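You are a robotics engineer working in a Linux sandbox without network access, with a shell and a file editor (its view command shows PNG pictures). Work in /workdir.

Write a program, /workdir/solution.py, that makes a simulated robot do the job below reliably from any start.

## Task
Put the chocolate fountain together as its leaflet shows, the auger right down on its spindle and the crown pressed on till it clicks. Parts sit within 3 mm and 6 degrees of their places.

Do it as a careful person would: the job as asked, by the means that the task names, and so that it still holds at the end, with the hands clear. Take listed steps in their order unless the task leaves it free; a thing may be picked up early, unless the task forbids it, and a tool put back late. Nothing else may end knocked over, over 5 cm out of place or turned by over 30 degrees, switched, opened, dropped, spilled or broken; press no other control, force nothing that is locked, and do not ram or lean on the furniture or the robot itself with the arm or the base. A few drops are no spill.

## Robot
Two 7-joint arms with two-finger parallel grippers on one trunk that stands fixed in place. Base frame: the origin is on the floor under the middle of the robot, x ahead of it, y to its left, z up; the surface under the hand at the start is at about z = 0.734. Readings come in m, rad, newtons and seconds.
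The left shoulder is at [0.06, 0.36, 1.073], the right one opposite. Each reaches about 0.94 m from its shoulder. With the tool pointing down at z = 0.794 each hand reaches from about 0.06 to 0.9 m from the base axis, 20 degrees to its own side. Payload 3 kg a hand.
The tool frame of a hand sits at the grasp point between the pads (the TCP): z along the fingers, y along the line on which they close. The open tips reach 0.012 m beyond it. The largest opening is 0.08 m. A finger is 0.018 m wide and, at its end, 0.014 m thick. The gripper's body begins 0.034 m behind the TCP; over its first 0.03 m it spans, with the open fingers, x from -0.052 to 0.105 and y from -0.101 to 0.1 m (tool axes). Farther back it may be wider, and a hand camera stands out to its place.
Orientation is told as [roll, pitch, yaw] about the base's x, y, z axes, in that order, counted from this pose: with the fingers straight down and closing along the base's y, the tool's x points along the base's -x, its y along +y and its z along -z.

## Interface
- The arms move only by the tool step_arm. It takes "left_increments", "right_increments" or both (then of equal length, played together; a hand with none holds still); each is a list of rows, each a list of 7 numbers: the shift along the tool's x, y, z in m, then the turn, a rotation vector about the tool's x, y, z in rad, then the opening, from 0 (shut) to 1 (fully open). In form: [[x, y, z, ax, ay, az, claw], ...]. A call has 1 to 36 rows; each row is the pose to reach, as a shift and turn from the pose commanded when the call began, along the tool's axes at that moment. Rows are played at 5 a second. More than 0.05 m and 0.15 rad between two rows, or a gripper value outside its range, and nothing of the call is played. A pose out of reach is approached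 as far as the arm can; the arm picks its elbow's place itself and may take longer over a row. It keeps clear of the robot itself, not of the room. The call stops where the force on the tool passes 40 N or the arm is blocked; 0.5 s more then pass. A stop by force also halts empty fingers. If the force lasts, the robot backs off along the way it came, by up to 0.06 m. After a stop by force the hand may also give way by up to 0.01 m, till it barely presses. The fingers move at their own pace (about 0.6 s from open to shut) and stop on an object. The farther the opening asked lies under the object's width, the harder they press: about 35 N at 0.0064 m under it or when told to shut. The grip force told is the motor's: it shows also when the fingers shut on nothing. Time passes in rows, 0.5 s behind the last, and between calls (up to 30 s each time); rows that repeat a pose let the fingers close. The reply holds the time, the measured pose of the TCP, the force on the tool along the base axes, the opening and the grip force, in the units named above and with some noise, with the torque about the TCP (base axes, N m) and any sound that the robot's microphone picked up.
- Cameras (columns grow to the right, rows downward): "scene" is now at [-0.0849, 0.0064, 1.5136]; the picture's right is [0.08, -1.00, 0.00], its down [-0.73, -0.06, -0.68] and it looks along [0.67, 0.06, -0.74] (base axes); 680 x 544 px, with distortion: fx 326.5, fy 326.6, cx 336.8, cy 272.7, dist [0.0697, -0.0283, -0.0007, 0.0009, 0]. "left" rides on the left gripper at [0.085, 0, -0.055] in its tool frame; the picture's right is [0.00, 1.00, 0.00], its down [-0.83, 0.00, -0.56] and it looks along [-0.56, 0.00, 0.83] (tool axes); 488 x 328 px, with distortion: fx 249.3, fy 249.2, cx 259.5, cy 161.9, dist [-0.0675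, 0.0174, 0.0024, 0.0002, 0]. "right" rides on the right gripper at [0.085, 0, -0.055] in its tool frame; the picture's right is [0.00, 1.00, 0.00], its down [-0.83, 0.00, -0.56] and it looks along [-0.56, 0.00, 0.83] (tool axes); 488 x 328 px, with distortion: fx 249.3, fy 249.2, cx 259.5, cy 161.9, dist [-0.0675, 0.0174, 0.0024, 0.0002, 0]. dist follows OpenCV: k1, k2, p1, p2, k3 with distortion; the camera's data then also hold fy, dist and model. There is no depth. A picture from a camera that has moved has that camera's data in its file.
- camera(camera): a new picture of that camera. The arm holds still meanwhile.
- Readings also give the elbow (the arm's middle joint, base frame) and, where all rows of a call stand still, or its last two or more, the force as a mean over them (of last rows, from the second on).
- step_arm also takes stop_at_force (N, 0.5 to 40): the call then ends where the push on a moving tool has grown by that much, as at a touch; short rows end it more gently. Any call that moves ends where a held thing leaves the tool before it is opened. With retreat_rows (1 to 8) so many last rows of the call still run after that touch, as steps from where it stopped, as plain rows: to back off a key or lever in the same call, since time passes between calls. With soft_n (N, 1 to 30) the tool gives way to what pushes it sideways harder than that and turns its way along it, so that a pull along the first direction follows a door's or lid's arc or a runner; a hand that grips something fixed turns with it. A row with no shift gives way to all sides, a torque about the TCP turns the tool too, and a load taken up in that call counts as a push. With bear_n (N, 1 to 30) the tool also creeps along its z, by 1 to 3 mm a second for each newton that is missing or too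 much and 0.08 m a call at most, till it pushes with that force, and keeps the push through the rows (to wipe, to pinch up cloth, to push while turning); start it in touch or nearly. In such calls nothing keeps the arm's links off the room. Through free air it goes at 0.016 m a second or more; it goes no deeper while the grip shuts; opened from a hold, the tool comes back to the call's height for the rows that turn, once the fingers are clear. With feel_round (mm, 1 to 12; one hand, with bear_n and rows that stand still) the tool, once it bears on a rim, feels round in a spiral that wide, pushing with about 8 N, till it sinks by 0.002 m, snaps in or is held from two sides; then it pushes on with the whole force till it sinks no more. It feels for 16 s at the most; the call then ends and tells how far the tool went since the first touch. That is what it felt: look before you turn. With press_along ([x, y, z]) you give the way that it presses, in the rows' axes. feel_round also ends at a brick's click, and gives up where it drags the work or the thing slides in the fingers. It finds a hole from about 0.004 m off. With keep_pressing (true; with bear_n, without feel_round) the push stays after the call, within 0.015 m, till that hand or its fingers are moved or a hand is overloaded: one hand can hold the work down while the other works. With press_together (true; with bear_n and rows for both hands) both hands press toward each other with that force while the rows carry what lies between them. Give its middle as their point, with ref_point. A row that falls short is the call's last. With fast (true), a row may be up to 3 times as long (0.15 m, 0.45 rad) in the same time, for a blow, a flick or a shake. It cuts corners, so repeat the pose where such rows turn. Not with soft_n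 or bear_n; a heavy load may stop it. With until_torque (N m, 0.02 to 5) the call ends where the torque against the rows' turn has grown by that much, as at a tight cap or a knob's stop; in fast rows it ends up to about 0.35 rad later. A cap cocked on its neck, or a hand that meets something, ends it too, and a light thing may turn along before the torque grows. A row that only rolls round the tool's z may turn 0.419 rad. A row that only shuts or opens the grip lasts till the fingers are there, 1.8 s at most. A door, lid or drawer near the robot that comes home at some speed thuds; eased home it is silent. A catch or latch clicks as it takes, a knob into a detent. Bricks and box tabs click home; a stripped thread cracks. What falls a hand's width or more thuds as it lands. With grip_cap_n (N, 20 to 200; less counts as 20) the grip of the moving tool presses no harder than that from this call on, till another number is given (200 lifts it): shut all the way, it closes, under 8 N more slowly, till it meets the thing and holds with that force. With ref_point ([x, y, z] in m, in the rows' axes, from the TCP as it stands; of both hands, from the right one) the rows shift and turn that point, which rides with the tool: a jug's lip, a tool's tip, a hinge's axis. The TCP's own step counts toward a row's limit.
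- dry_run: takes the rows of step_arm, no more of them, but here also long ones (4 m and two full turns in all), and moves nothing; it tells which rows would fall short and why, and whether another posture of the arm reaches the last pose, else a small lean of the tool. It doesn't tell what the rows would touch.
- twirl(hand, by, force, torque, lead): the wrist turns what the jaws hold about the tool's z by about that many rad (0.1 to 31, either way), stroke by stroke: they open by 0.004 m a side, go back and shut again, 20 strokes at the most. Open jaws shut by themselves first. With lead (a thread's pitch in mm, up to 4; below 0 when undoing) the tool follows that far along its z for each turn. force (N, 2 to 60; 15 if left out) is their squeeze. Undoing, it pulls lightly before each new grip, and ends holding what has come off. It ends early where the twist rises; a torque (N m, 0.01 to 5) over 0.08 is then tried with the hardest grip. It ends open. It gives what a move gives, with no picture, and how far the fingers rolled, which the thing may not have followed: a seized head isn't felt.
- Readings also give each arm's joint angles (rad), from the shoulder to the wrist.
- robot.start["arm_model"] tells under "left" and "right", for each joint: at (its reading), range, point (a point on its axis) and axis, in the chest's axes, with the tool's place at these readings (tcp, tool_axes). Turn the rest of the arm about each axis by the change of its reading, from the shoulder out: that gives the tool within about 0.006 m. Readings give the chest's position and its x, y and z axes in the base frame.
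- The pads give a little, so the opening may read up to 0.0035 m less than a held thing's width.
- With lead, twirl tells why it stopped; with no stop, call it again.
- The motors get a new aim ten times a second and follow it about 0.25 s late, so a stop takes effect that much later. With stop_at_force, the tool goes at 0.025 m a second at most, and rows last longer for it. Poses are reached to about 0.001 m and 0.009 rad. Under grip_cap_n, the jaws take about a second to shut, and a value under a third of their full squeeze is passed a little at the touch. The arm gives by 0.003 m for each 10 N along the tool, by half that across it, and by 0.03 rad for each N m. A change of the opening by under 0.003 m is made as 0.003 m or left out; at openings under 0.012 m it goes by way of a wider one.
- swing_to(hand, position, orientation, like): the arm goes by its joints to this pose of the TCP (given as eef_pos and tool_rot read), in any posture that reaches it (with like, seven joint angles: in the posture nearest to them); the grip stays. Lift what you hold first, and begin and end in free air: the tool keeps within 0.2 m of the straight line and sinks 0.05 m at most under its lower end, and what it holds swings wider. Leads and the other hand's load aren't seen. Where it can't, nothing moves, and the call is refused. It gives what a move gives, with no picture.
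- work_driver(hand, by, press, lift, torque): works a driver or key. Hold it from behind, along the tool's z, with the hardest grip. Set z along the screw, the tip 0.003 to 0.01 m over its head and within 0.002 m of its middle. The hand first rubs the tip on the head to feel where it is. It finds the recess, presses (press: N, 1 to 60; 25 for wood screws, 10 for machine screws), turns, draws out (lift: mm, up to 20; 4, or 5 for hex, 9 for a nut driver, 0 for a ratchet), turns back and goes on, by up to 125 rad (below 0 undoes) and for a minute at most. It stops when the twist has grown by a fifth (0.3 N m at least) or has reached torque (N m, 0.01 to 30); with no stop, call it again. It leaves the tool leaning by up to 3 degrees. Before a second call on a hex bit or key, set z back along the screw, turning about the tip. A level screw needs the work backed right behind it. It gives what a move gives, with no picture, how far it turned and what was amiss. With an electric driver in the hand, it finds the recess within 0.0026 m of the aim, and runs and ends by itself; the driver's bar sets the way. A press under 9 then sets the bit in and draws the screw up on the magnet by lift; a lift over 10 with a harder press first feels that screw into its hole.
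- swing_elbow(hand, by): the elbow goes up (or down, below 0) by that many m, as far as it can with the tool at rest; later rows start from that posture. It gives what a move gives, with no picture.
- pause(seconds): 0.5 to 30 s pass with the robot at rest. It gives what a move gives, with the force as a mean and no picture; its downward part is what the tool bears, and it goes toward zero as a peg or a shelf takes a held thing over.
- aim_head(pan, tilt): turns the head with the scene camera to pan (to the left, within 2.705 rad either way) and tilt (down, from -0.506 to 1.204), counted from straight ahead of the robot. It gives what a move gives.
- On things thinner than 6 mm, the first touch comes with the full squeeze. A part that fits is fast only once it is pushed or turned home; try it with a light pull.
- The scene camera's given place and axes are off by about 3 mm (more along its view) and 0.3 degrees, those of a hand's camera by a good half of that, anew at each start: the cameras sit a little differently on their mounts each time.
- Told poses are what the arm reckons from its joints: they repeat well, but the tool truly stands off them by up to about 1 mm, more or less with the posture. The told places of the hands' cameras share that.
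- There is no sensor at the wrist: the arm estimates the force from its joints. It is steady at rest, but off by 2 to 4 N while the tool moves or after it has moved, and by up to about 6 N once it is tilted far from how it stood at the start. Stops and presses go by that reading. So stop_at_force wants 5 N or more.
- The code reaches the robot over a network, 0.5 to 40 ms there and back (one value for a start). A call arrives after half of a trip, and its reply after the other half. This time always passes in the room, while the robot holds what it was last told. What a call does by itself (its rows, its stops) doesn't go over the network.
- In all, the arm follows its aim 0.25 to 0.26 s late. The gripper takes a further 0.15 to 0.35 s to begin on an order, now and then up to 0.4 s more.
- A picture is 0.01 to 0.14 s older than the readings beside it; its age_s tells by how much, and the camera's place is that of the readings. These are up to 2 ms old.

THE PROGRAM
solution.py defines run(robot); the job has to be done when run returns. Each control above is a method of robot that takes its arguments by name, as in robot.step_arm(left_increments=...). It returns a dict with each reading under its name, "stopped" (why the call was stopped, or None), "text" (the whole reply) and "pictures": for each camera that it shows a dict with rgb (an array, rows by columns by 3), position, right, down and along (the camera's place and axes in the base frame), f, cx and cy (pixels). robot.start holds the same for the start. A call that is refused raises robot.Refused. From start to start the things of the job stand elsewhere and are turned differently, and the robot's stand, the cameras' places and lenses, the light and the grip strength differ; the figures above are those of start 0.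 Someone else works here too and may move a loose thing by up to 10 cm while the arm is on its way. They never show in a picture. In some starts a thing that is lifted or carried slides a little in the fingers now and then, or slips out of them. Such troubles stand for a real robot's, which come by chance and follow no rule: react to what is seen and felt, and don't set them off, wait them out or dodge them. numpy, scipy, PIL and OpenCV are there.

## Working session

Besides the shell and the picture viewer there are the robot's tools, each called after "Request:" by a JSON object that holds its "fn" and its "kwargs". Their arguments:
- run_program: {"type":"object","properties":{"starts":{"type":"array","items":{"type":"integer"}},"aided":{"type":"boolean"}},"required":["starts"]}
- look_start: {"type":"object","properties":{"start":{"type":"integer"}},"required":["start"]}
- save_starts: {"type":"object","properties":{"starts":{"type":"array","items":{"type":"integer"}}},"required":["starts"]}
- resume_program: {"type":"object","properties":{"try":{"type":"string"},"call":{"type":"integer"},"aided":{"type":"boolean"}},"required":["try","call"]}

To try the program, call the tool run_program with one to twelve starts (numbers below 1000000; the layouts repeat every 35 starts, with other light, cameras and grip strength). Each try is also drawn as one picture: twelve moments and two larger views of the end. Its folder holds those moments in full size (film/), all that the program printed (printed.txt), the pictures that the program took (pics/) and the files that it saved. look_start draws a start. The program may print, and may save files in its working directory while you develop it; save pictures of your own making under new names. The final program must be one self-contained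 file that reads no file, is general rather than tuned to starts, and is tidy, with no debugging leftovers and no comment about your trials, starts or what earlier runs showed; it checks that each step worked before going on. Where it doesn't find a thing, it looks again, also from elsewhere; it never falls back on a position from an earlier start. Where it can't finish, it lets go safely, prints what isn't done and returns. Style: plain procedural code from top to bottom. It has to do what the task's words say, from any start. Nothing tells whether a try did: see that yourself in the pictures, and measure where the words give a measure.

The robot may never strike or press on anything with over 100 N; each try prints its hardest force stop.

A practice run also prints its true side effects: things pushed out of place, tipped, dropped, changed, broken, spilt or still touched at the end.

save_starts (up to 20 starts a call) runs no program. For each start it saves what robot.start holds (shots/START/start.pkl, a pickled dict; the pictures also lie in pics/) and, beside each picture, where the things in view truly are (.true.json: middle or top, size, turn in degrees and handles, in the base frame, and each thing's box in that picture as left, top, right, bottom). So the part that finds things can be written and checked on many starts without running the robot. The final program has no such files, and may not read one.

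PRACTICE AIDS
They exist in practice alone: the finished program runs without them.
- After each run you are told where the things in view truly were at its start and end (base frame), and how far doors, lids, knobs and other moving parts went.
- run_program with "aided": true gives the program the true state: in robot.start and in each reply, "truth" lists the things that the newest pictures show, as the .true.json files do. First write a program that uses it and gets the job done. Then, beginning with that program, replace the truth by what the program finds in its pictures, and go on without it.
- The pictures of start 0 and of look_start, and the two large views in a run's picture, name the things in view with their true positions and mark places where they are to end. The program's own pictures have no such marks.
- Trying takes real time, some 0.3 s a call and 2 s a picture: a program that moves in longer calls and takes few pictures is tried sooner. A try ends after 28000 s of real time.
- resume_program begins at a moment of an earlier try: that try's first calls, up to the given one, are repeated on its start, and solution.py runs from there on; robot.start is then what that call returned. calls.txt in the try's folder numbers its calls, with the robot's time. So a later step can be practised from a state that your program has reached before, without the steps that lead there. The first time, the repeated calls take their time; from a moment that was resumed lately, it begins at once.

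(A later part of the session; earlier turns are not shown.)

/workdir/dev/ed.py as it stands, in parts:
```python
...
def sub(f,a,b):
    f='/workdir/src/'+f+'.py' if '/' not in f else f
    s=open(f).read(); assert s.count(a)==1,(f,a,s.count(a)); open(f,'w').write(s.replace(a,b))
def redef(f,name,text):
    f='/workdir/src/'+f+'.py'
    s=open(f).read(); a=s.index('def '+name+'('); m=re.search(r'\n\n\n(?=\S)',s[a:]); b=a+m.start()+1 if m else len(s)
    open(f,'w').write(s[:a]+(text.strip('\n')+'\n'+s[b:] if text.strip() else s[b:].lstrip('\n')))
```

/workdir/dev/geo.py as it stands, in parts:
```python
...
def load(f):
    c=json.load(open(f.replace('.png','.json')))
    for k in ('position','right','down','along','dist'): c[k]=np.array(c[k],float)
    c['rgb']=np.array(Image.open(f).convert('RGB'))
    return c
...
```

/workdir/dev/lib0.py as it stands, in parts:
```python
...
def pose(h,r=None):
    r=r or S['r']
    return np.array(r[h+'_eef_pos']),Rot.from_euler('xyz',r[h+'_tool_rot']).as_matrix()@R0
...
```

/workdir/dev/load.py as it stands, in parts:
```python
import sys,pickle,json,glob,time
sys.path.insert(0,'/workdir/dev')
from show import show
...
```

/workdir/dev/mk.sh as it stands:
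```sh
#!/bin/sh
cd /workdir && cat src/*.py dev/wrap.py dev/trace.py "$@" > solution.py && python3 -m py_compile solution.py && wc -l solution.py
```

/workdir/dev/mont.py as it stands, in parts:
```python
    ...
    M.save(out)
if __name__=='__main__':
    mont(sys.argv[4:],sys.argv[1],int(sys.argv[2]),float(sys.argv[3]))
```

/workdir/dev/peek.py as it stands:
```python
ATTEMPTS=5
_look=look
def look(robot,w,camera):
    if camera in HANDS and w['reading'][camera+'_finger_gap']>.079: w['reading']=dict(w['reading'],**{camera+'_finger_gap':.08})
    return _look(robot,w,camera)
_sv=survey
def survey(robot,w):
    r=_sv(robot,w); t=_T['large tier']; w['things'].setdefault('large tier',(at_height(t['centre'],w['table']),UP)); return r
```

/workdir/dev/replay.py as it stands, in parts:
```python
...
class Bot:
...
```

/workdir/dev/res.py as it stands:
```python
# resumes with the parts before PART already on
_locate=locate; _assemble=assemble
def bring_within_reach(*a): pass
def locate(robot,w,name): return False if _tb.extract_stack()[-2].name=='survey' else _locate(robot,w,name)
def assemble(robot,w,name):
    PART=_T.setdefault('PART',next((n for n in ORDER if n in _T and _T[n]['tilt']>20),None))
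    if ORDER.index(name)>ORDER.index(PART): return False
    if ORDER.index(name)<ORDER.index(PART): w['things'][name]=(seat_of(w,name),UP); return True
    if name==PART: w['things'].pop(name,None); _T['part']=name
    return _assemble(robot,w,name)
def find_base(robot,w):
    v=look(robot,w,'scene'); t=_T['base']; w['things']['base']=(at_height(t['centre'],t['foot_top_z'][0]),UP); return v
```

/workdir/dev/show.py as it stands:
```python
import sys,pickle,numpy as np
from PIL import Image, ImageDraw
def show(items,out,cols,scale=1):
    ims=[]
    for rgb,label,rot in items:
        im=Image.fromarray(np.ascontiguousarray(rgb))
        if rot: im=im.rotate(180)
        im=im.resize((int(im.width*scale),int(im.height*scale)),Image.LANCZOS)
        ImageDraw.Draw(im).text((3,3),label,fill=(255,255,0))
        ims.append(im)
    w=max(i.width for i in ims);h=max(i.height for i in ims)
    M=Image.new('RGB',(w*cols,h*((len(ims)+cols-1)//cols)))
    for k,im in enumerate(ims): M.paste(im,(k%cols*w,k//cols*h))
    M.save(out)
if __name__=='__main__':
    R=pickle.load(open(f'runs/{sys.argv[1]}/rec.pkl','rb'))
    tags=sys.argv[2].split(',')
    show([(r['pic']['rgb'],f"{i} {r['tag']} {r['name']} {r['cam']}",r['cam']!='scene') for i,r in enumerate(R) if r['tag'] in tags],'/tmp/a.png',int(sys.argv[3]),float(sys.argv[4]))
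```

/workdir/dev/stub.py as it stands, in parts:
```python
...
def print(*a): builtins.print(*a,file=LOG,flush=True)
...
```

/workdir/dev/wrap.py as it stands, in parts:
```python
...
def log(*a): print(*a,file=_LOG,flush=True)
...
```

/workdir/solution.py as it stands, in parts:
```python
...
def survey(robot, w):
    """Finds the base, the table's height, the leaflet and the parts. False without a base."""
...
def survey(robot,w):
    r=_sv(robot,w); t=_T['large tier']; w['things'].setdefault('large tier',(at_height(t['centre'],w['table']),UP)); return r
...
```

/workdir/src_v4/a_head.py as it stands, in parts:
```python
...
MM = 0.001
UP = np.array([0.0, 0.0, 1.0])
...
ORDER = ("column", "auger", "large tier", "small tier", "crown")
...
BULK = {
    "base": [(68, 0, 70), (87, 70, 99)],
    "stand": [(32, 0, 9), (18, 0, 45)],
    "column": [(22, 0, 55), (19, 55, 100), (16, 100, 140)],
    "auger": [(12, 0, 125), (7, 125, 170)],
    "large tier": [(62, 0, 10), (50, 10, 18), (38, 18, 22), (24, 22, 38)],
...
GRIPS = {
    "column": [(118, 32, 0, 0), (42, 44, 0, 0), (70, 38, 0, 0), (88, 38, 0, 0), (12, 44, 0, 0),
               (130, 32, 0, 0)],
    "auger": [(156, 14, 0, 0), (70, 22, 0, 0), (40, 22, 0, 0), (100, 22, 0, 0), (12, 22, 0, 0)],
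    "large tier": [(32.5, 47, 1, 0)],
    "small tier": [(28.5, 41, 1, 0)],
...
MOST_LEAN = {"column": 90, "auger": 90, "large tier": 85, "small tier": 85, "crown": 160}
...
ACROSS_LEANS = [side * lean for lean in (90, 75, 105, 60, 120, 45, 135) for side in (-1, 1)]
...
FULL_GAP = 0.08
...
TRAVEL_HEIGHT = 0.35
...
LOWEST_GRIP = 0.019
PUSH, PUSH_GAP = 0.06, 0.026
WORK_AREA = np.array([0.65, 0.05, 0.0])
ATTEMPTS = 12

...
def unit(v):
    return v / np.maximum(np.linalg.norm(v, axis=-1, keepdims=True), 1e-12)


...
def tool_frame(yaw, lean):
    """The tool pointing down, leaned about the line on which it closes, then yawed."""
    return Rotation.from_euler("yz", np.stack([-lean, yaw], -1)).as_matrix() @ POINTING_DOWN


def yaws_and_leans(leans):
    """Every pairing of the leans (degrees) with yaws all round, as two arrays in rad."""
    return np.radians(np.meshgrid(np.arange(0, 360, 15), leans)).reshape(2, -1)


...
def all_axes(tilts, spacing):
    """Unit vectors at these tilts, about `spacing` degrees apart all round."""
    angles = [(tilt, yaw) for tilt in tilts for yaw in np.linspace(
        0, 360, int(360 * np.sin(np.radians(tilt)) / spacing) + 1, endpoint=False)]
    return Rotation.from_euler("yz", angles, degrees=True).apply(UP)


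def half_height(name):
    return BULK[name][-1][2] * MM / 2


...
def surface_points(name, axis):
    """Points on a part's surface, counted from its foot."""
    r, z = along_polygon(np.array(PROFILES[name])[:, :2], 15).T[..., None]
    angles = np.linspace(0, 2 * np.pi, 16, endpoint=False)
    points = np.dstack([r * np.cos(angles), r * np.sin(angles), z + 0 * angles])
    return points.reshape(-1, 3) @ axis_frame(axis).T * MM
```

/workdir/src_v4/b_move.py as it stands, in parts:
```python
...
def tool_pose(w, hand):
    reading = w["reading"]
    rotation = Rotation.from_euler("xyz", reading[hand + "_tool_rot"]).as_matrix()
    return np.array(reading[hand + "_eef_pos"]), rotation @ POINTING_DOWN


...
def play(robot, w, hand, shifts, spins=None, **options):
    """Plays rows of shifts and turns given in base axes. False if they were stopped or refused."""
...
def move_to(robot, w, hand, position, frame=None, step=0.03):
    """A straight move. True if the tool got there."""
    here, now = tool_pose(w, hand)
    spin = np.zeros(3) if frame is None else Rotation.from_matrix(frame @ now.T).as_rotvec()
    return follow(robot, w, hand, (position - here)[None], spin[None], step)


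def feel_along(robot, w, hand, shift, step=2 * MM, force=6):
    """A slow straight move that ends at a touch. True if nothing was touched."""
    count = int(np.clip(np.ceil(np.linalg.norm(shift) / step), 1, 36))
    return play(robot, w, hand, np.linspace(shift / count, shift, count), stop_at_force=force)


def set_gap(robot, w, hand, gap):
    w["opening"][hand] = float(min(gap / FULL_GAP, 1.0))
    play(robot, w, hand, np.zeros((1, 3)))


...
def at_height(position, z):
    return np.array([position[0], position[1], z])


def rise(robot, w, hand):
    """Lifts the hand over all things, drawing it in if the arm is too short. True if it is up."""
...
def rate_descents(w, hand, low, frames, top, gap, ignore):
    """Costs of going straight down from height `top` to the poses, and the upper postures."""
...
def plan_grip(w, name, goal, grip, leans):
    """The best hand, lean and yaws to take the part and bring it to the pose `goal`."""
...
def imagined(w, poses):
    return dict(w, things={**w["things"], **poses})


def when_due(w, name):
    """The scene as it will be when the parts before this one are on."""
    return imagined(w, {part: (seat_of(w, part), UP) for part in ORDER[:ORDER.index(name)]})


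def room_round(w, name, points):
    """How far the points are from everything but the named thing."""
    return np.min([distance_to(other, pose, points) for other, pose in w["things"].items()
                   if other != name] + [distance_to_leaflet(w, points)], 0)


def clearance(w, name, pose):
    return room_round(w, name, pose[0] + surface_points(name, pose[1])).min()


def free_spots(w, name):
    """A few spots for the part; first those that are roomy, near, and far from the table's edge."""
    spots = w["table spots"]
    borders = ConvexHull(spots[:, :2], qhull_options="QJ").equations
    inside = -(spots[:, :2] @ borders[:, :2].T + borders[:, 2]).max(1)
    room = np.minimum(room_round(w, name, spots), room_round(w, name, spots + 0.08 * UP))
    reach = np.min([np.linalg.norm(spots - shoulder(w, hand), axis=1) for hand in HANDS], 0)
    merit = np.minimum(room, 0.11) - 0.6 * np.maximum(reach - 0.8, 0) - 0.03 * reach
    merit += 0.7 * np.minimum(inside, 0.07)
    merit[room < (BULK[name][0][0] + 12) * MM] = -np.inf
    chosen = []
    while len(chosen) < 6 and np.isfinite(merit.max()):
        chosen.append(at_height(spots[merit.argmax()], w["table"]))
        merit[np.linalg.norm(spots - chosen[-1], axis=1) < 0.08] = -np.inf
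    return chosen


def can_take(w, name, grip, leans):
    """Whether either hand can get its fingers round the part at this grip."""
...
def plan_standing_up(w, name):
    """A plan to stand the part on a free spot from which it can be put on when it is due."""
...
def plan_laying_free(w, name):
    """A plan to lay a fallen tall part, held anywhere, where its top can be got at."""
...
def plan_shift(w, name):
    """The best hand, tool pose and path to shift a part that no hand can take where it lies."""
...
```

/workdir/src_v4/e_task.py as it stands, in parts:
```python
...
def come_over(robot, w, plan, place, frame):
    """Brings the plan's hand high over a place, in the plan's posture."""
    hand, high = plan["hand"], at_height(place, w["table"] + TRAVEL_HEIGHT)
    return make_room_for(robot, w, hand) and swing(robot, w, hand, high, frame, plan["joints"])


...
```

```bash
cd /workdir && grep -v "^   pic\|    fit\|search\|on_tower" runs/049_start121/log.txt | cut -c1-150 | head -60; cat > dev/t121.py <<'E'
from load import *
W=pickle.load(open('runs/049_start121/ws.pkl','rb'))
for name,w in W:
    if name!='column': continue
    print({k:(v[0].round(3).tolist(),v[1].round(2).tolist()) for k,v in w['things'].items()})
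    print(' spots',[s[:2].round(2).tolist() for s in free_spots(w,name)])
    leans = sorted((lean for lean in range(-160, 161, 10) if abs(lean) <= MOST_LEAN[name]), key=abs)
    print(' top take',can_take(w,name,GRIPS[name][0],leans),[ (g[0],can_take(w,name,g,ACROSS_LEANS)) for g in GRIPS[name]])
E
python3 dev/t121.py
```

```text
!  find column m 0.56 tilt 89.9 err [-0.8  0.1 -0.9] true tilt 90 r 199 z 23
!  find column m 0.45 tilt 90.0 err [-0.5  0.2 -1.2] true tilt 90 r 199 z 23
  !locate column True
PLAN assemble column NONE t 145.1
PLAN set_aside column NONE t 145.1
PLAN set_aside column left grip 70 lean -105 cost 1.9 [ 0.4  0.8  0.   1.   0.1  1.1 -3.4] t 145.1
  reach_for column True
  take column True gap 0.0364 table err -0.8
  carry column True h 50.1 F [3.0, -0.4, -1.8] gap 0.0364
  !set_aside column True
!  find column m 0.34 tilt 90.1 err [-0.   0.2 -1.3] true tilt 90 r 183 z 22
!  find column m 0.28 tilt 90.0 err [ 0.1  0.2 -1.4] true tilt 90 r 183 z 22
  !locate column True
PLAN assemble column NONE t 224.4
PLAN set_aside column left grip 118 lean 40 cost 2.5 [0.1 0.6 0.1 1.4 0.8 1.5 1.1] t 224.4
  reach_for column True
  take column True gap 0.0309 table err -0.8
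    STOP set_down carry stopped in row 8 (left hand): the held thing left the tool;   [2.6, -0.6, -1.2] [-0.5, -1.3, 0.4]
  !carry column False h 57.0 F [2.6, -0.6, -1.2] gap 0.0
  !set_aside column True
!  find column m 0.29 tilt 89.9 err [-0.2 -0.1 -0. ] true tilt 90 r 183 z 23
!  find column m 0.23 tilt 89.8 err [-0.1  0.5 -1. ] true tilt 90 r 183 z 23
    REFUSED swing_to swing it found no way there; nothing moved
  !short [ 2.9  1.  -0.7] 0.29 [ 0.4  1.  -0.   0.4  0.   1.6 -1.2]
!  find column m 0.43 tilt 90.4 err [-0.4  0.5 -1.7] true tilt 90 r 183 z 23
!  find column m 0.34 tilt 90.2 err [-0.4  0.4 -1.5] true tilt 90 r 183 z 23
  !locate column True
PLAN assemble column NONE t 339.9
PLAN set_aside column left grip 118 lean 40 cost 2.4 [0.1 0.7 0.1 1.1 0.7 1.7 1.1] t 339.9
  reach_for column True
  take column True gap 0.0317 table err -0.8
  carry column True h 27.1 F [2.8, -1.6, -2.1] gap 0.0315
  !set_aside column True
!  find column m 0.44 tilt 0.0 err [-0.3  0.7 -0.8] true tilt 0 r 183 z 71
!  find column m 0.43 tilt 0.0 err [-0.3  0.5 -0.8] true tilt 0 r 183 z 71
  !locate column True
PLAN assemble column right grip 118 lean 0 cost 0.2 [ 0.6  0.8 -0.   0.9  0.   1.5 -3.1] t 388.0
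  reach_for column True
  take column True gap 0.032 table err 0.0
    STOP lift_to move_to stopped in row 5 (right hand): the held thing left the tool;  [2.7, 0.2, -1.5] [-0.5, -1.7, -1.8]
  !put_on column False
!  find column m 0.49 tilt 0.0 err [-0.4 -0.1  0. ] true tilt 0 r 180 z 70
!  find column m 0.51 tilt 0.0 err [-0.5 -0.2  0. ] true tilt 0 r 180 z 70
  !locate column True
PLAN assemble column right grip 118 lean 0 cost 0.2 [ 0.6  0.8 -0.   0.9  0.   1.5 -3.1] t 427.4
  reach_for column True
  take column True gap 0.0317 table err -0.0
    STOP lift_to move_to stopped in row 9 (right hand): the held thing left the tool; thud [1.5, -0.5, 0.4] [-0.8, -0.8, -0.7]
  !put_on column False
!  find column m 0.60 tilt 90.1 err [ 0.2  0.1 -0.8] true tilt 90 r 249 z 22
!  find column m 0.51 tilt 90.2 err [-0.3 -0.3 -0.5] true tilt 90 r 249 z 22
  !locate column True
  !assemble column False
{'base': ([0.681, -0.108, 0.727], [0.0, 0.0, 1.0]), 'large tier': ([0.516, -0.041, 0.727], [0.0, 0.0, 1.0]), 'small tier': ([0.549, -0.286, 0.727], [0.0, 0.0, 1.0]), 'stand': ([0.472, -0.154, 0.727], [0.0, 0.0, 1.0]), 'auger': ([0.472, -0.154, 0.735], [0.0, 0.0, 1.0]), 'crown': ([0.329, -0.124, 0.727], [0.0, 0.0, 1.0]), 'column': ([0.752, 0.084, 0.749], [0.83, -0.56, 0.0])}
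 spots [[0.56, -0.18], [0.68, 0.08], [0.62, -0.23], [0.4, -0.13], [0.81, 0.16], [0.45, -0.25]]
 top take False [(118, True), (42, True), (70, True), (88, True), (12, True), (130, True)]
{'base': ([0.681, -0.108, 0.727], [0.0, 0.0, 1.0]), 'large tier': ([0.516, -0.041, 0.727], [0.0, 0.0, 1.0]), 'small tier': ([0.549, -0.286, 0.727], [0.0, 0.0, 1.0]), 'stand': ([0.472, -0.154, 0.727], [0.0, 0.0, 1.0]), 'auger': ([0.472, -0.154, 0.735], [0.0, 0.0, 1.0]), 'crown': ([0.329, -0.124, 0.727], [0.0, 0.0, 1.0]), 'column': ([0.652, 0.012, 0.748], [0.41, 0.91, 0.0])}
 spots [[0.56, -0.18], [0.68, 0.08], [0.62, -0.23], [0.4, -0.13], [0.81, 0.16], [0.45, -0.25]]
 top take True [(118, True), (42, True), (70, True), (88, True), (12, True), (130, True)]
{'base': ([0.681, -0.108, 0.727], [0.0, 0.0, 1.0]), 'large tier': ([0.516, -0.041, 0.727], [0.0, 0.0, 1.0]), 'small tier': ([0.549, -0.286, 0.727], [0.0, 0.0, 1.0]), 'stand': ([0.472, -0.154, 0.727], [0.0, 0.0, 1.0]), 'auger': ([0.472, -0.154, 0.735], [0.0, 0.0, 1.0]), 'crown': ([0.329, -0.124, 0.727], [0.0, 0.0, 1.0]), 'column': ([0.645, 0.017, 0.749], [0.53, 0.85, -0.0])}
 spots [[0.56, -0.18], [0.68, 0.08], [0.62, -0.23], [0.4, -0.13], [0.81, 0.16], [0.45, -0.25]]
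 top take True [(118, True), (42, True), (70, True), (88, True), (12, True), (130, True)]
```

```bash
cd /workdir && cat src/*.py > solution.py && ls dev | tr '\n' ' '; cat > dev/mkw.py <<'E'
from replay import *
out={}
runs=[f'047_start{s}' for s in range(106,118)]+[f'048_start{s}' for s in range(118,130)]+[f'039_start{s}' for s in range(95,106)]
load.locate=lambda *a:False
for r in runs[int(sys.argv[1])::2]:
    b=Bot(r); w=b.w
    try: survey(b,w)
    except Exception as e: print(r,e); continue
    w.pop('pad views'); w['reading']={k:v for k,v in w['reading'].items() if k!='pictures'}; out[r]=w
pickle.dump(out,open(f'/tmp/ws{sys.argv[1]}.pkl','wb')); print(len(out),[len(w['things']) for w in out.values()])
E
(OMP_NUM_THREADS=1 python3 dev/mkw.py 0 | grep -v "   pic") & (OMP_NUM_THREADS=1 python3 dev/mkw.py 1 | grep -v "   pic"); wait
```

```text
an.py cases.py cfg.py dr.sh drop.py dump.py e1.py e2.py e3.py e4.py ed.py geo.py h1.py lib0.py load.py m1.py m2.py m3.py m4.py m5.py mk.sh mkworlds.py mm.py mont.py p1.py p2.py p3.py peek.py q1.py q2.py q3.py q4.py q5.py q6.py q7.py replay.py res.py s1.py s2.py s3.py s4.py show.py stub.py stub2.py t121.py tip.py tplan.py trace.py v1.py v2.py v3.py v4.py v5.py v6.py v7.py w1.py w2.py w3.py w4.py w5.py w6.py w7.py worlds.pkl worlds2.pkl wrap.py x1.py x2.py x3.py x4.py x5.py x6.py x7.py y1.py y2.py y3.py y4.py y5.py 17 [7, 7, 7, 7, 7, 6, 7, 7, 7, 7, 7, 7, 7, 7, 7, 7, 7]
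18 [7, 7, 7, 7, 7, 7, 7, 7, 7, 7, 7, 7, 7, 7, 7, 7, 7, 7]
```

```bash
cd /workdir && cat > dev/cov.py <<'E'
from load import *
import load
W={**pickle.load(open('/tmp/ws0.pkl','rb')),**pickle.load(open('/tmp/ws1.pkl','rb'))}
def cases(name,per):
    g=np.random.default_rng(1); out=[]
    for r in sorted(W):
        w=W[r]
        if name not in w['things']: continue
        w=when_due(w,name); w['done']=list(ORDER[:ORDER.index(name)]); n=0
        for _ in range(60):
            a=g.uniform(0,2*np.pi); d=np.array([np.cos(a),np.sin(a),0]); foot=at_height(w['things'][name][0]+g.uniform(.02,.06)*d+g.normal(0,.025)*np.cross(UP,d),w['table']+BULK[name][0][0]*MM)
            mid=foot+d*.06
            if clearance(w,name,(foot,d))>0 and np.linalg.norm((w['table spots']-mid)[:,:2],axis=1).min()<0.055:
                out.append((r,imagined(w,{name:(foot,d)}))); n+=1
                if n==per: break
    return out
if __name__=='__main__':
    name=sys.argv[1]; C=cases(name,int(sys.argv[2])); res={}
    ks=range(len(C)) if len(sys.argv)<5 else eval(sys.argv[4])
    for k in list(ks)[int(sys.argv[3])::2]:
        r,w=C[k]; t=time.time()
        o='up' if plan_standing_up(w,name) else 'lay' if plan_laying_free(w,name) else 'shift' if plan_shift(w,name) else 'NONE'
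        res[k]=(o,round(time.time()-t))
    pickle.dump(res,open(f'/tmp/cov{sys.argv[3]}.pkl','wb'))
E
cat > dev/cov.sh <<'E'
for i in 0 1; do OMP_NUM_THREADS=1 OPENBLAS_NUM_THREADS=1 python3 dev/cov.py $1 $2 $i $3 & done; wait
python3 -c "
import pickle,collections
r={**pickle.load(open('/tmp/cov0.pkl','rb')),**pickle.load(open('/tmp/cov1.pkl','rb'))}
print(collections.Counter(o for o,t in r.values()),'time',sum(t for o,t in r.values()),max(t for o,t in r.values()))
for x in('shift','NONE'): print(x,[k for k in sorted(r) if r[k][0]==x])"
E
time sh dev/cov.sh column 4
```

```text
Counter({'up': 52, 'lay': 51, 'shift': 27, 'NONE': 10}) time 653 38
shift [8, 31, 34, 44, 45, 46, 52, 57, 61, 63, 68, 69, 71, 72, 84, 91, 94, 95, 102, 103, 105, 114, 115, 117, 121, 134, 137]
NONE [4, 25, 53, 54, 55, 59, 88, 100, 101, 138]
real	6m41.299s
user	10m54.238s
sys	0m0.850s
```

```bash
cd /workdir && cat > dev/cov2.py <<'E'
from cov import *
name='column'; C=cases(name,4)
bad=sorted([8, 31, 34, 44, 45, 46, 52, 57, 61, 63, 68, 69, 71, 72, 84, 91, 94, 95, 102, 103, 105, 114, 115, 117, 121, 134, 137]+[4, 25, 53, 54, 55, 59, 88, 100, 101, 138])
leans = sorted((lean for lean in range(-160, 161, 10) if abs(lean) <= MOST_LEAN[name]), key=abs)
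ims=[]
for k in bad:
    r,w=C[k]; top=can_take(w,name,GRIPS[name][0],leans); gs=[g[0] for g in GRIPS[name] if can_take(w,name,g,ACROSS_LEANS)]
    print(k,r[-3:],'top',top,gs)
    im=np.full((260,260,3),255,np.uint8); px=lambda p:(int(130-(p[1]-.08)*300),int(130-(p[0]-.68)*300))
    for s in w['table spots'][::3]: cv2.circle(im,px(s),1,(220,220,220),-1)
    for n,p in w['things'].items():
        if n!=name: cv2.circle(im,px(p[0]),int(max(b[0] for b in BULK[n])*.3),(0,0,0),1)
    f,a=w['things'][name]; cv2.line(im,px(f),px(f+.14*a),(255,0,0),6); cv2.circle(im,px(f+.14*a),4,(0,0,255),-1)
    c,b=w['leaflet']; s=np.cross(UP,b)*.21; cv2.line(im,px(c-s),px(c+s),(0,120,0),2)
    for s in free_spots(w,name): cv2.circle(im,px(s),2,(0,160,255),-1)
    cv2.putText(im,f'{k} {int(top)} {len(gs)}',(2,12),0,.45,(0,0,0),1); cv2.rectangle(im,(0,0),(259,259),(0,0,0),1); ims.append(im)
while len(ims)%7: ims.append(ims[0]*0)
cv2.imwrite('/tmp/a.png',np.vstack([np.hstack(ims[i:i+7]) for i in range(0,len(ims),7)]))
E
python3 dev/cov2.py | tr '\n' ';'
```

```text
4 101 top False [];8 102 top False [];25 t95 top False [];31 t96 top False [42, 12];34 t97 top False [];44 106 top False [];45 106 top False [];46 106 top False [];52 108 top False [];53 108 top False [];54 108 top False [];55 108 top False [];57 109 top False [];59 109 top False [118, 42, 70, 88, 12];61 110 top False [];63 110 top False [];68 112 top False [];69 112 top False [42, 12];71 112 top False [];72 113 top False [];84 116 top False [];88 117 top False [];91 117 top False [];94 118 top False [];95 118 top False [12];100 120 top False [];101 120 top False [42, 12];102 120 top False [42, 70, 12];103 120 top False [12];105 121 top False [42, 12];114 123 top False [];115 123 top False [];117 124 top False [];121 125 top False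 [];134 128 top False [];137 129 top False [12];138 129 top False [];
```

View /tmp/a.png

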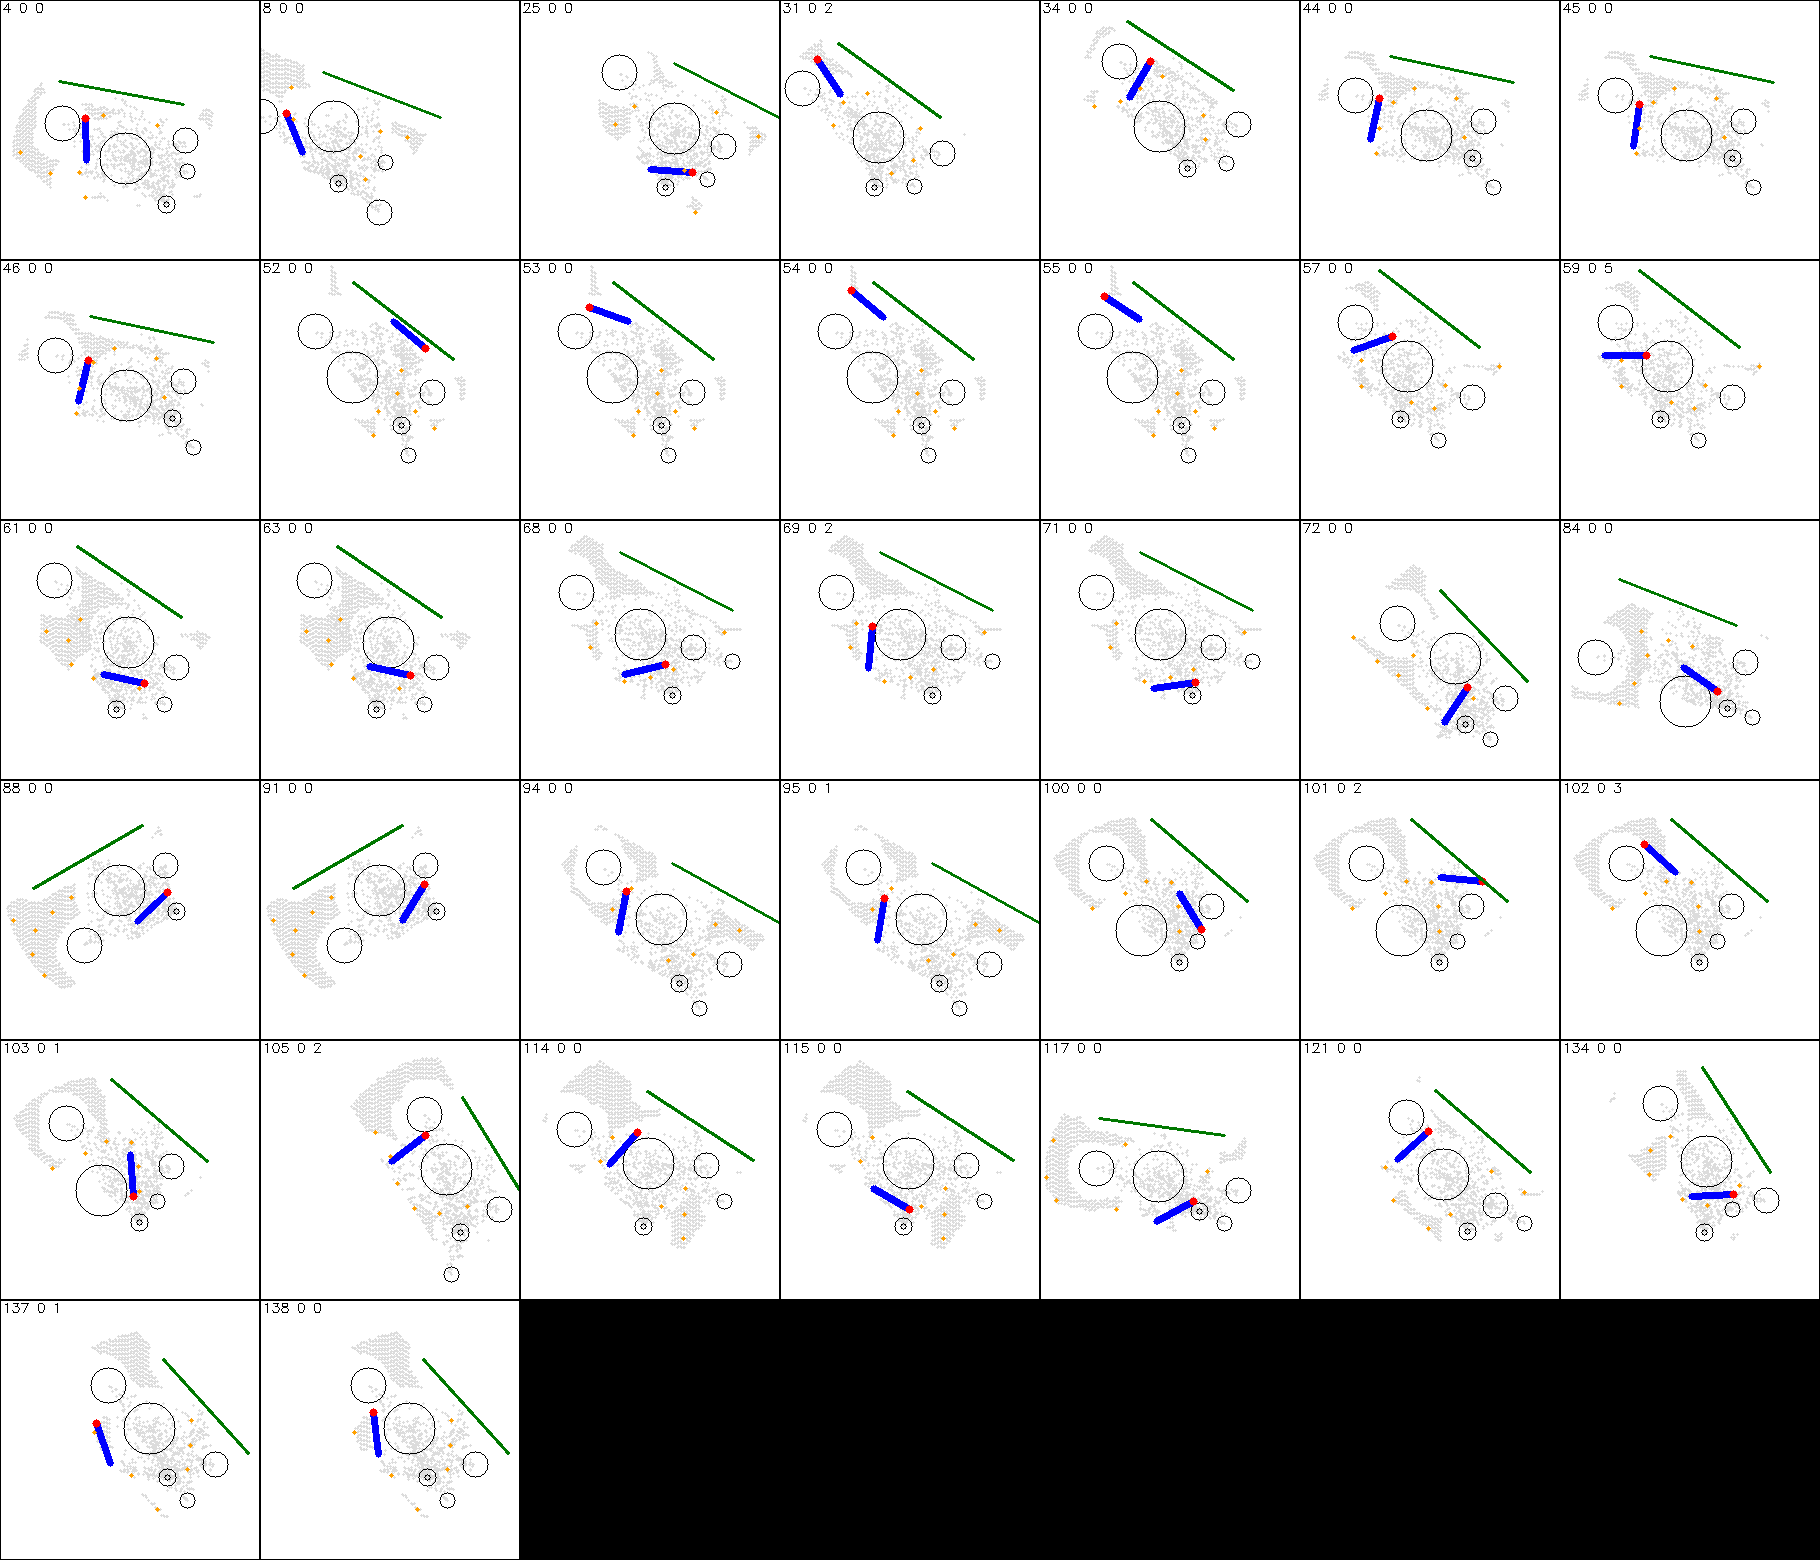

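```bash
cd /workdir && cat > dev/cov3.py <<'E'
from cov import *
name='column'; C=cases(name,4)
leans = sorted((lean for lean in range(-160, 161, 10) if abs(lean) <= MOST_LEAN[name]), key=abs)
for k in [31,59,69,95,101,102,103,105,137][int(sys.argv[1])::2]:
    r,w=C[k]; t=time.time()
    grips = [grip for grip in GRIPS[name][1:] + GRIPS[name][:1] if can_take(w, name, grip, ACROSS_LEANS)]
    half = half_height(name)
    S=w['table spots']; S=S[room_round(w,name,S)>.034]; spots=[]
    while len(S): spots.append(at_height(S[-1],w['table'])); S=S[np.linalg.norm(S-S[-1],axis=1)>.045]
    goals = [(spot - half * axis + BULK[name][0][0] * MM * UP, axis) for spot in spots for axis in all_axes([90], 35)]
    n0=len(goals); goals = [goal for goal in goals if clearance(w, name, goal) > 0.012]; n1=len(goals)
    goals=[g for g in goals if can_take(imagined(w,{name:g}),name,GRIPS[name][0],[-80,-60,-50,40,50,60,80])]; n2=len(goals)
    ok=[g for g in goals if any(plan_grip(w,name,g,grip,ACROSS_LEANS) for grip in grips[:2])]
    fin=[g for g in ok[:12] if plan_standing_up(imagined(w,{name:g}),name)]
    print(k,len(spots),n0,n1,n2,len(ok),len(fin),[((g[0]+half*g[1])[:2].round(2).tolist(),g[1][:2].round(1).tolist()) for g in fin[:2]],round(time.time()-t),flush=True)
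E
for i in 0 1; do OMP_NUM_THREADS=1 OPENBLAS_NUM_THREADS=1 python3 dev/cov3.py $i & done; wait
```

```text
31 27 297 97 11 1 1 [([0.66, -0.1], [-0.7, -0.8])] 22
59 34 374 145 34 5 5 [([0.72, 0.33], [0.4, 0.9]), ([0.78, 0.37], [0.4, 0.9])] 50
69 45 495 220 40 3 3 [([0.76, 0.34], [-0.1, -1.0]), ([0.53, 0.11], [1.0, 0.0])] 75
95 50 550 277 95 2 2 [([0.65, 0.25], [1.0, 0.0]), ([0.57, -0.23], [-0.7, -0.8])] 94
101 37 407 216 53 8 8 [([0.77, 0.41], [0.4, 0.9]), ([0.77, 0.41], [-0.1, -1.0])] 79
102 37 407 216 53 15 12 [([0.81, 0.44], [-0.1, 1.0]), ([0.77, 0.41], [0.4, 0.9])] 74
103 37 407 216 53 7 7 [([0.77, 0.41], [-0.1, -1.0]), ([0.73, 0.39], [0.8, 0.5])] 57
137 39 429 206 47 3 3 [([0.47, 0.04], [0.8, 0.5]), ([0.44, 0.01], [0.8, 0.5])] 57
105 51 561 331 81 8 8 [([0.47, -0.05], [1.0, 0.0]), ([0.47, -0.05], [-1.0, -0.3])] 126
```

```bash
cd /workdir && cat dev/ed.py; cat > dev/cov4.py <<'E'
from cov import *
name=sys.argv[2]; C=cases(name,4)
def takeable(w): return any(can_take(w,name,g,ACROSS_LEANS) for g in GRIPS[name])
ks=eval(sys.argv[3])
for k in list(ks)[int(sys.argv[1])::2]:
    r,w=C[k]; t=time.time(); tr=[]
    for n in range(5):
        if takeable(w): tr.append('OK'); break
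        p=plan_shift(w,name)
        if not p: tr.append('NONE'); break
        d=unit(p['ends'][1]-p['ends'][0])*PUSH; f,a=w['things'][name]; w=imagined(w,{name:(f+d,a)}); tr.append('+' if d@a>0 else '-')
    if tr!=['OK']: print(k,''.join(tr),end='; ',flush=True)
E
for i in 0 1; do OMP_NUM_THREADS=1 OPENBLAS_NUM_THREADS=1 python3 dev/cov4.py $i column "[4,8,25,34,44,45,46,52,53,54,55,57,61,63,68,71,72,84,88,91,94,100,114,115,117,121,134,138]" & done; wait
```

```text
import re
def sub(f,a,b):
    f='/workdir/src/'+f+'.py' if '/' not in f else f
    s=open(f).read(); assert s.count(a)==1,(f,a,s.count(a)); open(f,'w').write(s.replace(a,b))
def redef(f,name,text):
    f='/workdir/src/'+f+'.py'
    s=open(f).read(); a=s.index('def '+name+'('); m=re.search(r'\n\n\n(?=\S)',s[a:]); b=a+m.start()+1 if m else len(s)
    open(f,'w').write(s[:a]+(text.strip('\n')+'\n'+s[b:] if text.strip() else s[b:].lstrip('\n')))
4 NONE; 25 NONE; 44 -OK; 46 +OK; 8 +-+-+; 53 NONE; 55 NONE; 34 +NONE; 61 -OK; 45 -OK; 68 +OK; 52 -NONE; 54 NONE; 57 +NONE; 72 +NONE; 88 NONE; 63 -OK; 94 -OK; 71 +OK; 114 ++NONE; 84 ++OK; 117 +OK; 91 +NONE; 134 -OK; 100 NONE; 115 +OK; 121 ++NONE; 138 NONE; 
```

```bash
cd /workdir && cat > /tmp/e.py <<'E'
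import sys; sys.path.insert(0,'/workdir/dev')
from ed import *
sub('b_move','''def free_spots(w, name):
    """A few spots for the part; first those that are roomy, near, and far from the table's edge."""''','''def free_spots(w, name, count=6, spacing=0.08):
    """Spots for the part; first those that are roomy, near, and far from the table's edge."""''')
sub('b_move','while len(chosen) < 6 and','while len(chosen) < count and')
sub('b_move','chosen[-1], axis=1) < 0.08]','chosen[-1], axis=1) < spacing]')
redef('b_move','plan_laying_free','''
def ways_to_lie(w, name, spots):
    """Free poses of a tall part that lies on one of the spots; first those with room at its top."""
    half = half_height(name)
    poses = [(spot - half * axis + BULK[name][0][0] * MM * UP, axis)
             for spot in spots for axis in all_axes([90], 35)]
    poses = [pose for pose in poses if clearance(w, name, pose) > 0.012]
    poses.sort(key=lambda pose: -min(room_round(w, name, pose[0] + 2 * half * pose[1]), 0.1))
    return poses[:30]


def plan_laying_free(w, name):
    """A plan to lay a fallen tall part, held anywhere, where its top can be got at."""
    grips = [grip for grip in GRIPS[name][1:] + GRIPS[name][:1]
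             if can_take(w, name, grip, ACROSS_LEANS)]
    spots = free_spots(w, name) + free_spots(w, name, 48, 0.04)
    for first in range(0, len(spots), 6):
        for goal in ways_to_lie(w, name, spots[first:first + 6]):
            plan = next(filter(None, (plan_grip(w, name, goal, grip, ACROSS_LEANS)
                                      for grip in grips[:2])), None)
            if plan and plan_standing_up(imagined(w, {name: goal}), name):
                return plan
    return None
''')
E
python3 /tmp/e.py; time sh dev/cov.sh column 4 "[31,59,69,95,101,102,103,105,137]"; python3 -c "
import pickle;print({**pickle.load(open('/tmp/cov0.pkl','rb')),**pickle.load(open('/tmp/cov1.pkl','rb'))})"
```

```text
Counter({'lay': 9}) time 539 112
shift []
NONE []
{31: ('lay', 44), 69: ('lay', 112), 101: ('lay', 36), 103: ('lay', 22), 137: ('lay', 53), 59: ('lay', 52), 95: ('lay', 111), 102: ('lay', 48), 105: ('lay', 61)}
real	4m31.669s
user	8m53.541s
sys	0m0.664s
```

```bash
cd /workdir && cat > dev/cov5.py <<'E'
from cov import *
import load
name='column'; C=cases(name,4)
_w=load.ways_to_shift
def ways(w,name,frames):
    out=_w(w,name,frames); foot,axis=w['things'][name]
    middle, skin = foot + half_height(name) * axis, foot + surface_points(name, axis); low=w["table"] + LOWEST_GRIP + MM
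    if sys.argv[1]=='roll':
        for face in np.outer([1,-1],np.cross(UP,axis)):
            start = at_height(foot+.04*axis + (((skin - middle) @ face).min() - 0.016) * face, low)
            out.append((start,start+(PUSH+.008)*face,0,PUSH*face))
    else:
        start=at_height(foot+.04*axis,w['table']+.044+.02)
        for way in np.outer([1,-1,.5,-.5],axis): out.append((start,start+PUSH*way,0,PUSH*way))
    return out
load.ways_to_shift=ways
def takeable(w): return any(can_take(w,name,g,ACROSS_LEANS) for g in GRIPS[name])
o=sys.argv[1]+': '
for k in [4,8,25,34,52,53,54,55,57,72,88,91,100,114,121,138]:
    r,w=C[k]; t=time.time(); tr=[]
    for n in range(5):
        if takeable(w): tr.append('OK'); break
        p=plan_shift(w,name)
        if not p: tr.append('NONE'); break
        d=p['ends'][1]-p['ends'][0]; d=unit(d)*min(PUSH,np.linalg.norm(d)); f,a=w['things'][name]; w=imagined(w,{name:(f+d,a)}); tr.append('r' if abs(d@a)<.01 else '+' if d@a>0 else '-')
    o+=f"{k} {''.join(tr)}; "
print(o)
E
for i in roll drag; do OMP_NUM_THREADS=1 OPENBLAS_NUM_THREADS=1 python3 dev/cov5.py $i & done; wait
```

```text
roll: 4 NONE; 8 +-+-+; 25 NONE; 34 +NONE; 52 -NONE; 53 NONE; 54 NONE; 55 NONE; 57 +NONE; 72 +NONE; 88 NONE; 91 +NONE; 100 NONE; 114 ++NONE; 121 ++NONE; 138 NONE; 
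drag: 4 +OK; 8 ++OK; 25 NONE; 34 ++-+-; 52 +-++-; 53 -+-+-; 54 NONE; 55 --+-+; 57 -OK; 72 -OK; 88 ++-+-; 91 ++-+-; 100 -OK; 114 ++-+OK; 121 -OK; 138 -OK; 
```

```bash
cd /workdir && cat > dev/dragtest.py <<'E'
def assemble(robot,w,name):
    if name!='column': return False
    _T['part']=name; w['things'].pop(name,None)
    for sgn,lean,force in((-1,5,5),(1,-20,4),(-1,20,6)):
        _locate(robot,w,name); foot,axis=w['things'][name]; log('POSE',foot/MM,axis*100)
        frames=tool_frame(*yaws_and_leans((lean,))); start=at_height(foot+.04*axis,w['table']+.044+.02)
        j,c=rate_descents(w,'left',np.tile(start,(len(frames),1)),frames,w['table']+TRAVEL_HEIGHT,0,[]); c-=3*np.abs(frames[:,:,1]@axis); k=c.argmin(); log('c',c[k],frames[k][:,1]@axis)
        F=frames[k]; tip=np.array([[x,0,12] for x in(-9,9)])*MM@F.T; start=start-tip[tip[:,2].argmin()]*[1,1,0]
        come_over(robot,w,dict(hand='left',joints=j[k]),start,F); set_gap(robot,w,'left',0); move_to(robot,w,'left',start)
        log(feel_along(robot,w,'left',-.015*UP,1*MM,5),w['reading']['left_force'],(tool_pose(w,'left')[0][2]-w['table'])/MM)
        sh=np.linspace(0,sgn*axis*[1,1,0]*.06,21)[1:]
        log(play(robot,w,'left',sh,bear_n=force,press_along=(-UP@F).tolist()),w['reading']['left_force'],(tool_pose(w,'left')[0][2]-w['table'])/MM)
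        look(robot,w,'left'); rise(robot,w,'left'); set_gap(robot,w,'left',FULL_GAP)
    _locate(robot,w,name); foot,axis=w['things'][name]; log('POSE',foot/MM,axis*100)
    return False
E
sh dev/mk.sh dev/res.py dev/peek.py dev/dragtest.py
```

```text
1744 solution.py
```

Request:
{"fn": "resume_program", "kwargs": {"try": "048_start121", "call": 53, "aided": true}}

```text
start 121: the program ran to its end; ended at 346 s after 81 calls; force stops 0; side effects: none; picture: runs/050_start121/film.png
truly, at the start (base frame, m): fountain base middle [0.681, -0.107, 0.777], turned -60.0 degrees; fountain column middle [0.713, 0.11, 0.798], turned 132.0 degrees; fountain auger middle [0.472, -0.153, 0.821], turned -170.0 degrees; large fountain tier middle [0.866, -0.036, 0.747], turned -44.0 degrees; small fountain tier middle [0.549, -0.285, 0.745], turned 26.0 degrees; fountain crown middle [0.33, -0.122, 0.739], turned 139.0 degrees; fountain leaflet middle [0.789, -0.352, 0.86], turned -149.0 degrees; auger stand middle [0.472, -0.153, 0.75], turned -170.0 degrees
truly, at the end (base frame, m): fountain base middle [0.681, -0.107, 0.777], turned -60.0 degrees; fountain column middle [0.745, 0.163, 0.749], turned 62.0 degrees; fountain auger middle [0.472, -0.153, 0.821], turned -170.0 degrees; large fountain tier middle [0.517, -0.04, 0.747], turned -131.0 degrees; small fountain tier middle [0.549, -0.285, 0.745], turned 26.0 degrees; fountain crown middle [0.33, -0.122, 0.739], turned 139.0 degrees
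Not done: these parts are not on the fountain: column, auger, large tier, small tier, crown
```

```bash
cd /workdir && cat src/*.py > solution.py; grep -v "^   pic\|    fit\|search\|on_tower\|find" runs/050_start121/log.txt | cut -c1-150 | head -40
```

```text
  !locate column True
POSE [751.7  83.3 748.7] [ 82.7 -56.2   0. ]
c -1.8474701701112217 -0.9001820944498732
    STOP assemble feel_along stopped in row 12 (left hand): the force on the tool changed  [2.8, -0.9, -1.8] [-1.1, -0.9, -1.1]
False [2.8, -0.9, -1.8] 55.868707299653096
True [3.1, -2.6, 5.0] 55.868707299653096
  !locate column True
POSE [695.2 106.8 750.8] [ 83.8 -54.6  -0.3]
c -1.7637359547289653 -0.9985631829631592
    STOP assemble feel_along stopped in row 14 (left hand): the force on the tool changed  [2.1, -0.1, -0.2] [-1.7, -0.7, 1.6]
False [2.1, -0.1, -0.2] 54.56870729965302
True [0.2, -1.0, 1.5] 20.868707299653067
  !short [ -0.4   0.5 -57.2] 0.00 [0.3 1.1 0.1 0.5 0.2 1.6 1.4]
  !locate column True
POSE [737.7 172.6 747.9] [ 88.6 -46.4   0.1]
c -2.0530419386012473 0.9991652627875728
    STOP assemble feel_along stopped in row 10 (left hand): the force on the tool changed  [1.5, -0.5, -0.2] [-0.6, 0.5, -0.2]
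False [1.5, -0.5, -0.2] 57.56870729965302
True [3.4, -1.8, 6.1] 57.36870729965304
  !locate column True
POSE [683.1 195.9 746.8] [ 88.7 -46.2   0.4]
```

```bash
cd /workdir && cat > dev/t121.py <<'E'
from cov import *
w=W['048_start121']; T=w['table']
w=imagined(w,{'large tier':(np.array([.517,-.04,T]),UP),'column':(np.array([.752,.084,T+.022]),unit(np.array([.83,-.56,0])))})
t=time.time(); p=plan_laying_free(w,'column'); print(p and (p['hand'],p['hold'],p['place'],p['cost']),time.time()-t)
E
python3 dev/t121.py; (time sh dev/cov.sh auger 2) 2>&1 | head -5
```

```text
('left', ((70, 38, 0, 0), np.float64(0.0), np.float64(1.8325957145940461)), array([0.72, 0.08, 0.73]), np.float64(1.7868364272018422)) 4.595531940460205
Counter({'up': 39, 'lay': 20, 'NONE': 10, 'shift': 1}) time 501 105
shift [33]
NONE [0, 1, 8, 10, 16, 17, 32, 39, 50, 51]

real	6m4.728s
```

```bash
cd /workdir && sed -i 's/^ATTEMPTS = 12/ATTEMPTS = 18/' src/a_head.py && cat src/*.py > solution.py && python3 -m py_compile solution.py && wc -l solution.py && awk 'length>100' solution.py | wc -l; diff /tmp/solution_v4.py solution.py; rm -rf src_v5; cp -r src src_v5; cp solution.py /tmp/solution_v5.py
```

```text
1643 solution.py
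0
129c129
< ATTEMPTS = 12
---
> ATTEMPTS = 18
601,602c601,602
< def free_spots(w, name):
<     """A few spots for the part; first those that are roomy, near, and far from the table's edge."""
---
> def free_spots(w, name, count=6, spacing=0.08):
>     """Spots for the part; first those that are roomy, near, and far from the table's edge."""
612c612
<     while len(chosen) < 6 and np.isfinite(merit.max()):
---
>     while len(chosen) < count and np.isfinite(merit.max()):
614c614
<         merit[np.linalg.norm(spots - chosen[-1], axis=1) < 0.08] = -np.inf
---
>         merit[np.linalg.norm(spots - chosen[-1], axis=1) < spacing] = -np.inf
641a642,651
> def ways_to_lie(w, name, spots):
>     """Free poses of a tall part that lies on one of the spots; first those with room at its top."""
>     half = half_height(name)
>     poses = [(spot - half * axis + BULK[name][0][0] * MM * UP, axis)
>              for spot in spots for axis in all_axes([90], 35)]
>     poses = [pose for pose in poses if clearance(w, name, pose) > 0.012]
>     poses.sort(key=lambda pose: -min(room_round(w, name, pose[0] + 2 * half * pose[1]), 0.1))
>     return poses[:30]
> 
> 
646,655c656,662
<     half = half_height(name)
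<     goals = [(spot - half * axis + BULK[name][0][0] * MM * UP, axis)
<              for spot in free_spots(w, name) for axis in all_axes([90], 35)]
<     goals = [goal for goal in goals if clearance(w, name, goal) > 0.012]
<     goals.sort(key=lambda goal: -min(room_round(w, name, goal[0] + 2 * half * goal[1]), 0.1))
<     for goal in goals[:30]:
<         plan = next(filter(None, (plan_grip(w, name, goal, grip, ACROSS_LEANS)
<                                   for grip in grips[:2])), None)
<         if plan and plan_standing_up(imagined(w, {name: goal}), name):
<             return plan
---
>     spots = free_spots(w, name) + free_spots(w, name, 48, 0.04)
>     for first in range(0, len(spots), 6):
>         for goal in ways_to_lie(w, name, spots[first:first + 6]):
>             plan = next(filter(None, (plan_grip(w, name, goal, grip, ACROSS_LEANS)
>                                       for grip in grips[:2])), None)
>             if plan and plan_standing_up(imagined(w, {name: goal}), name):
>                 return plan
```

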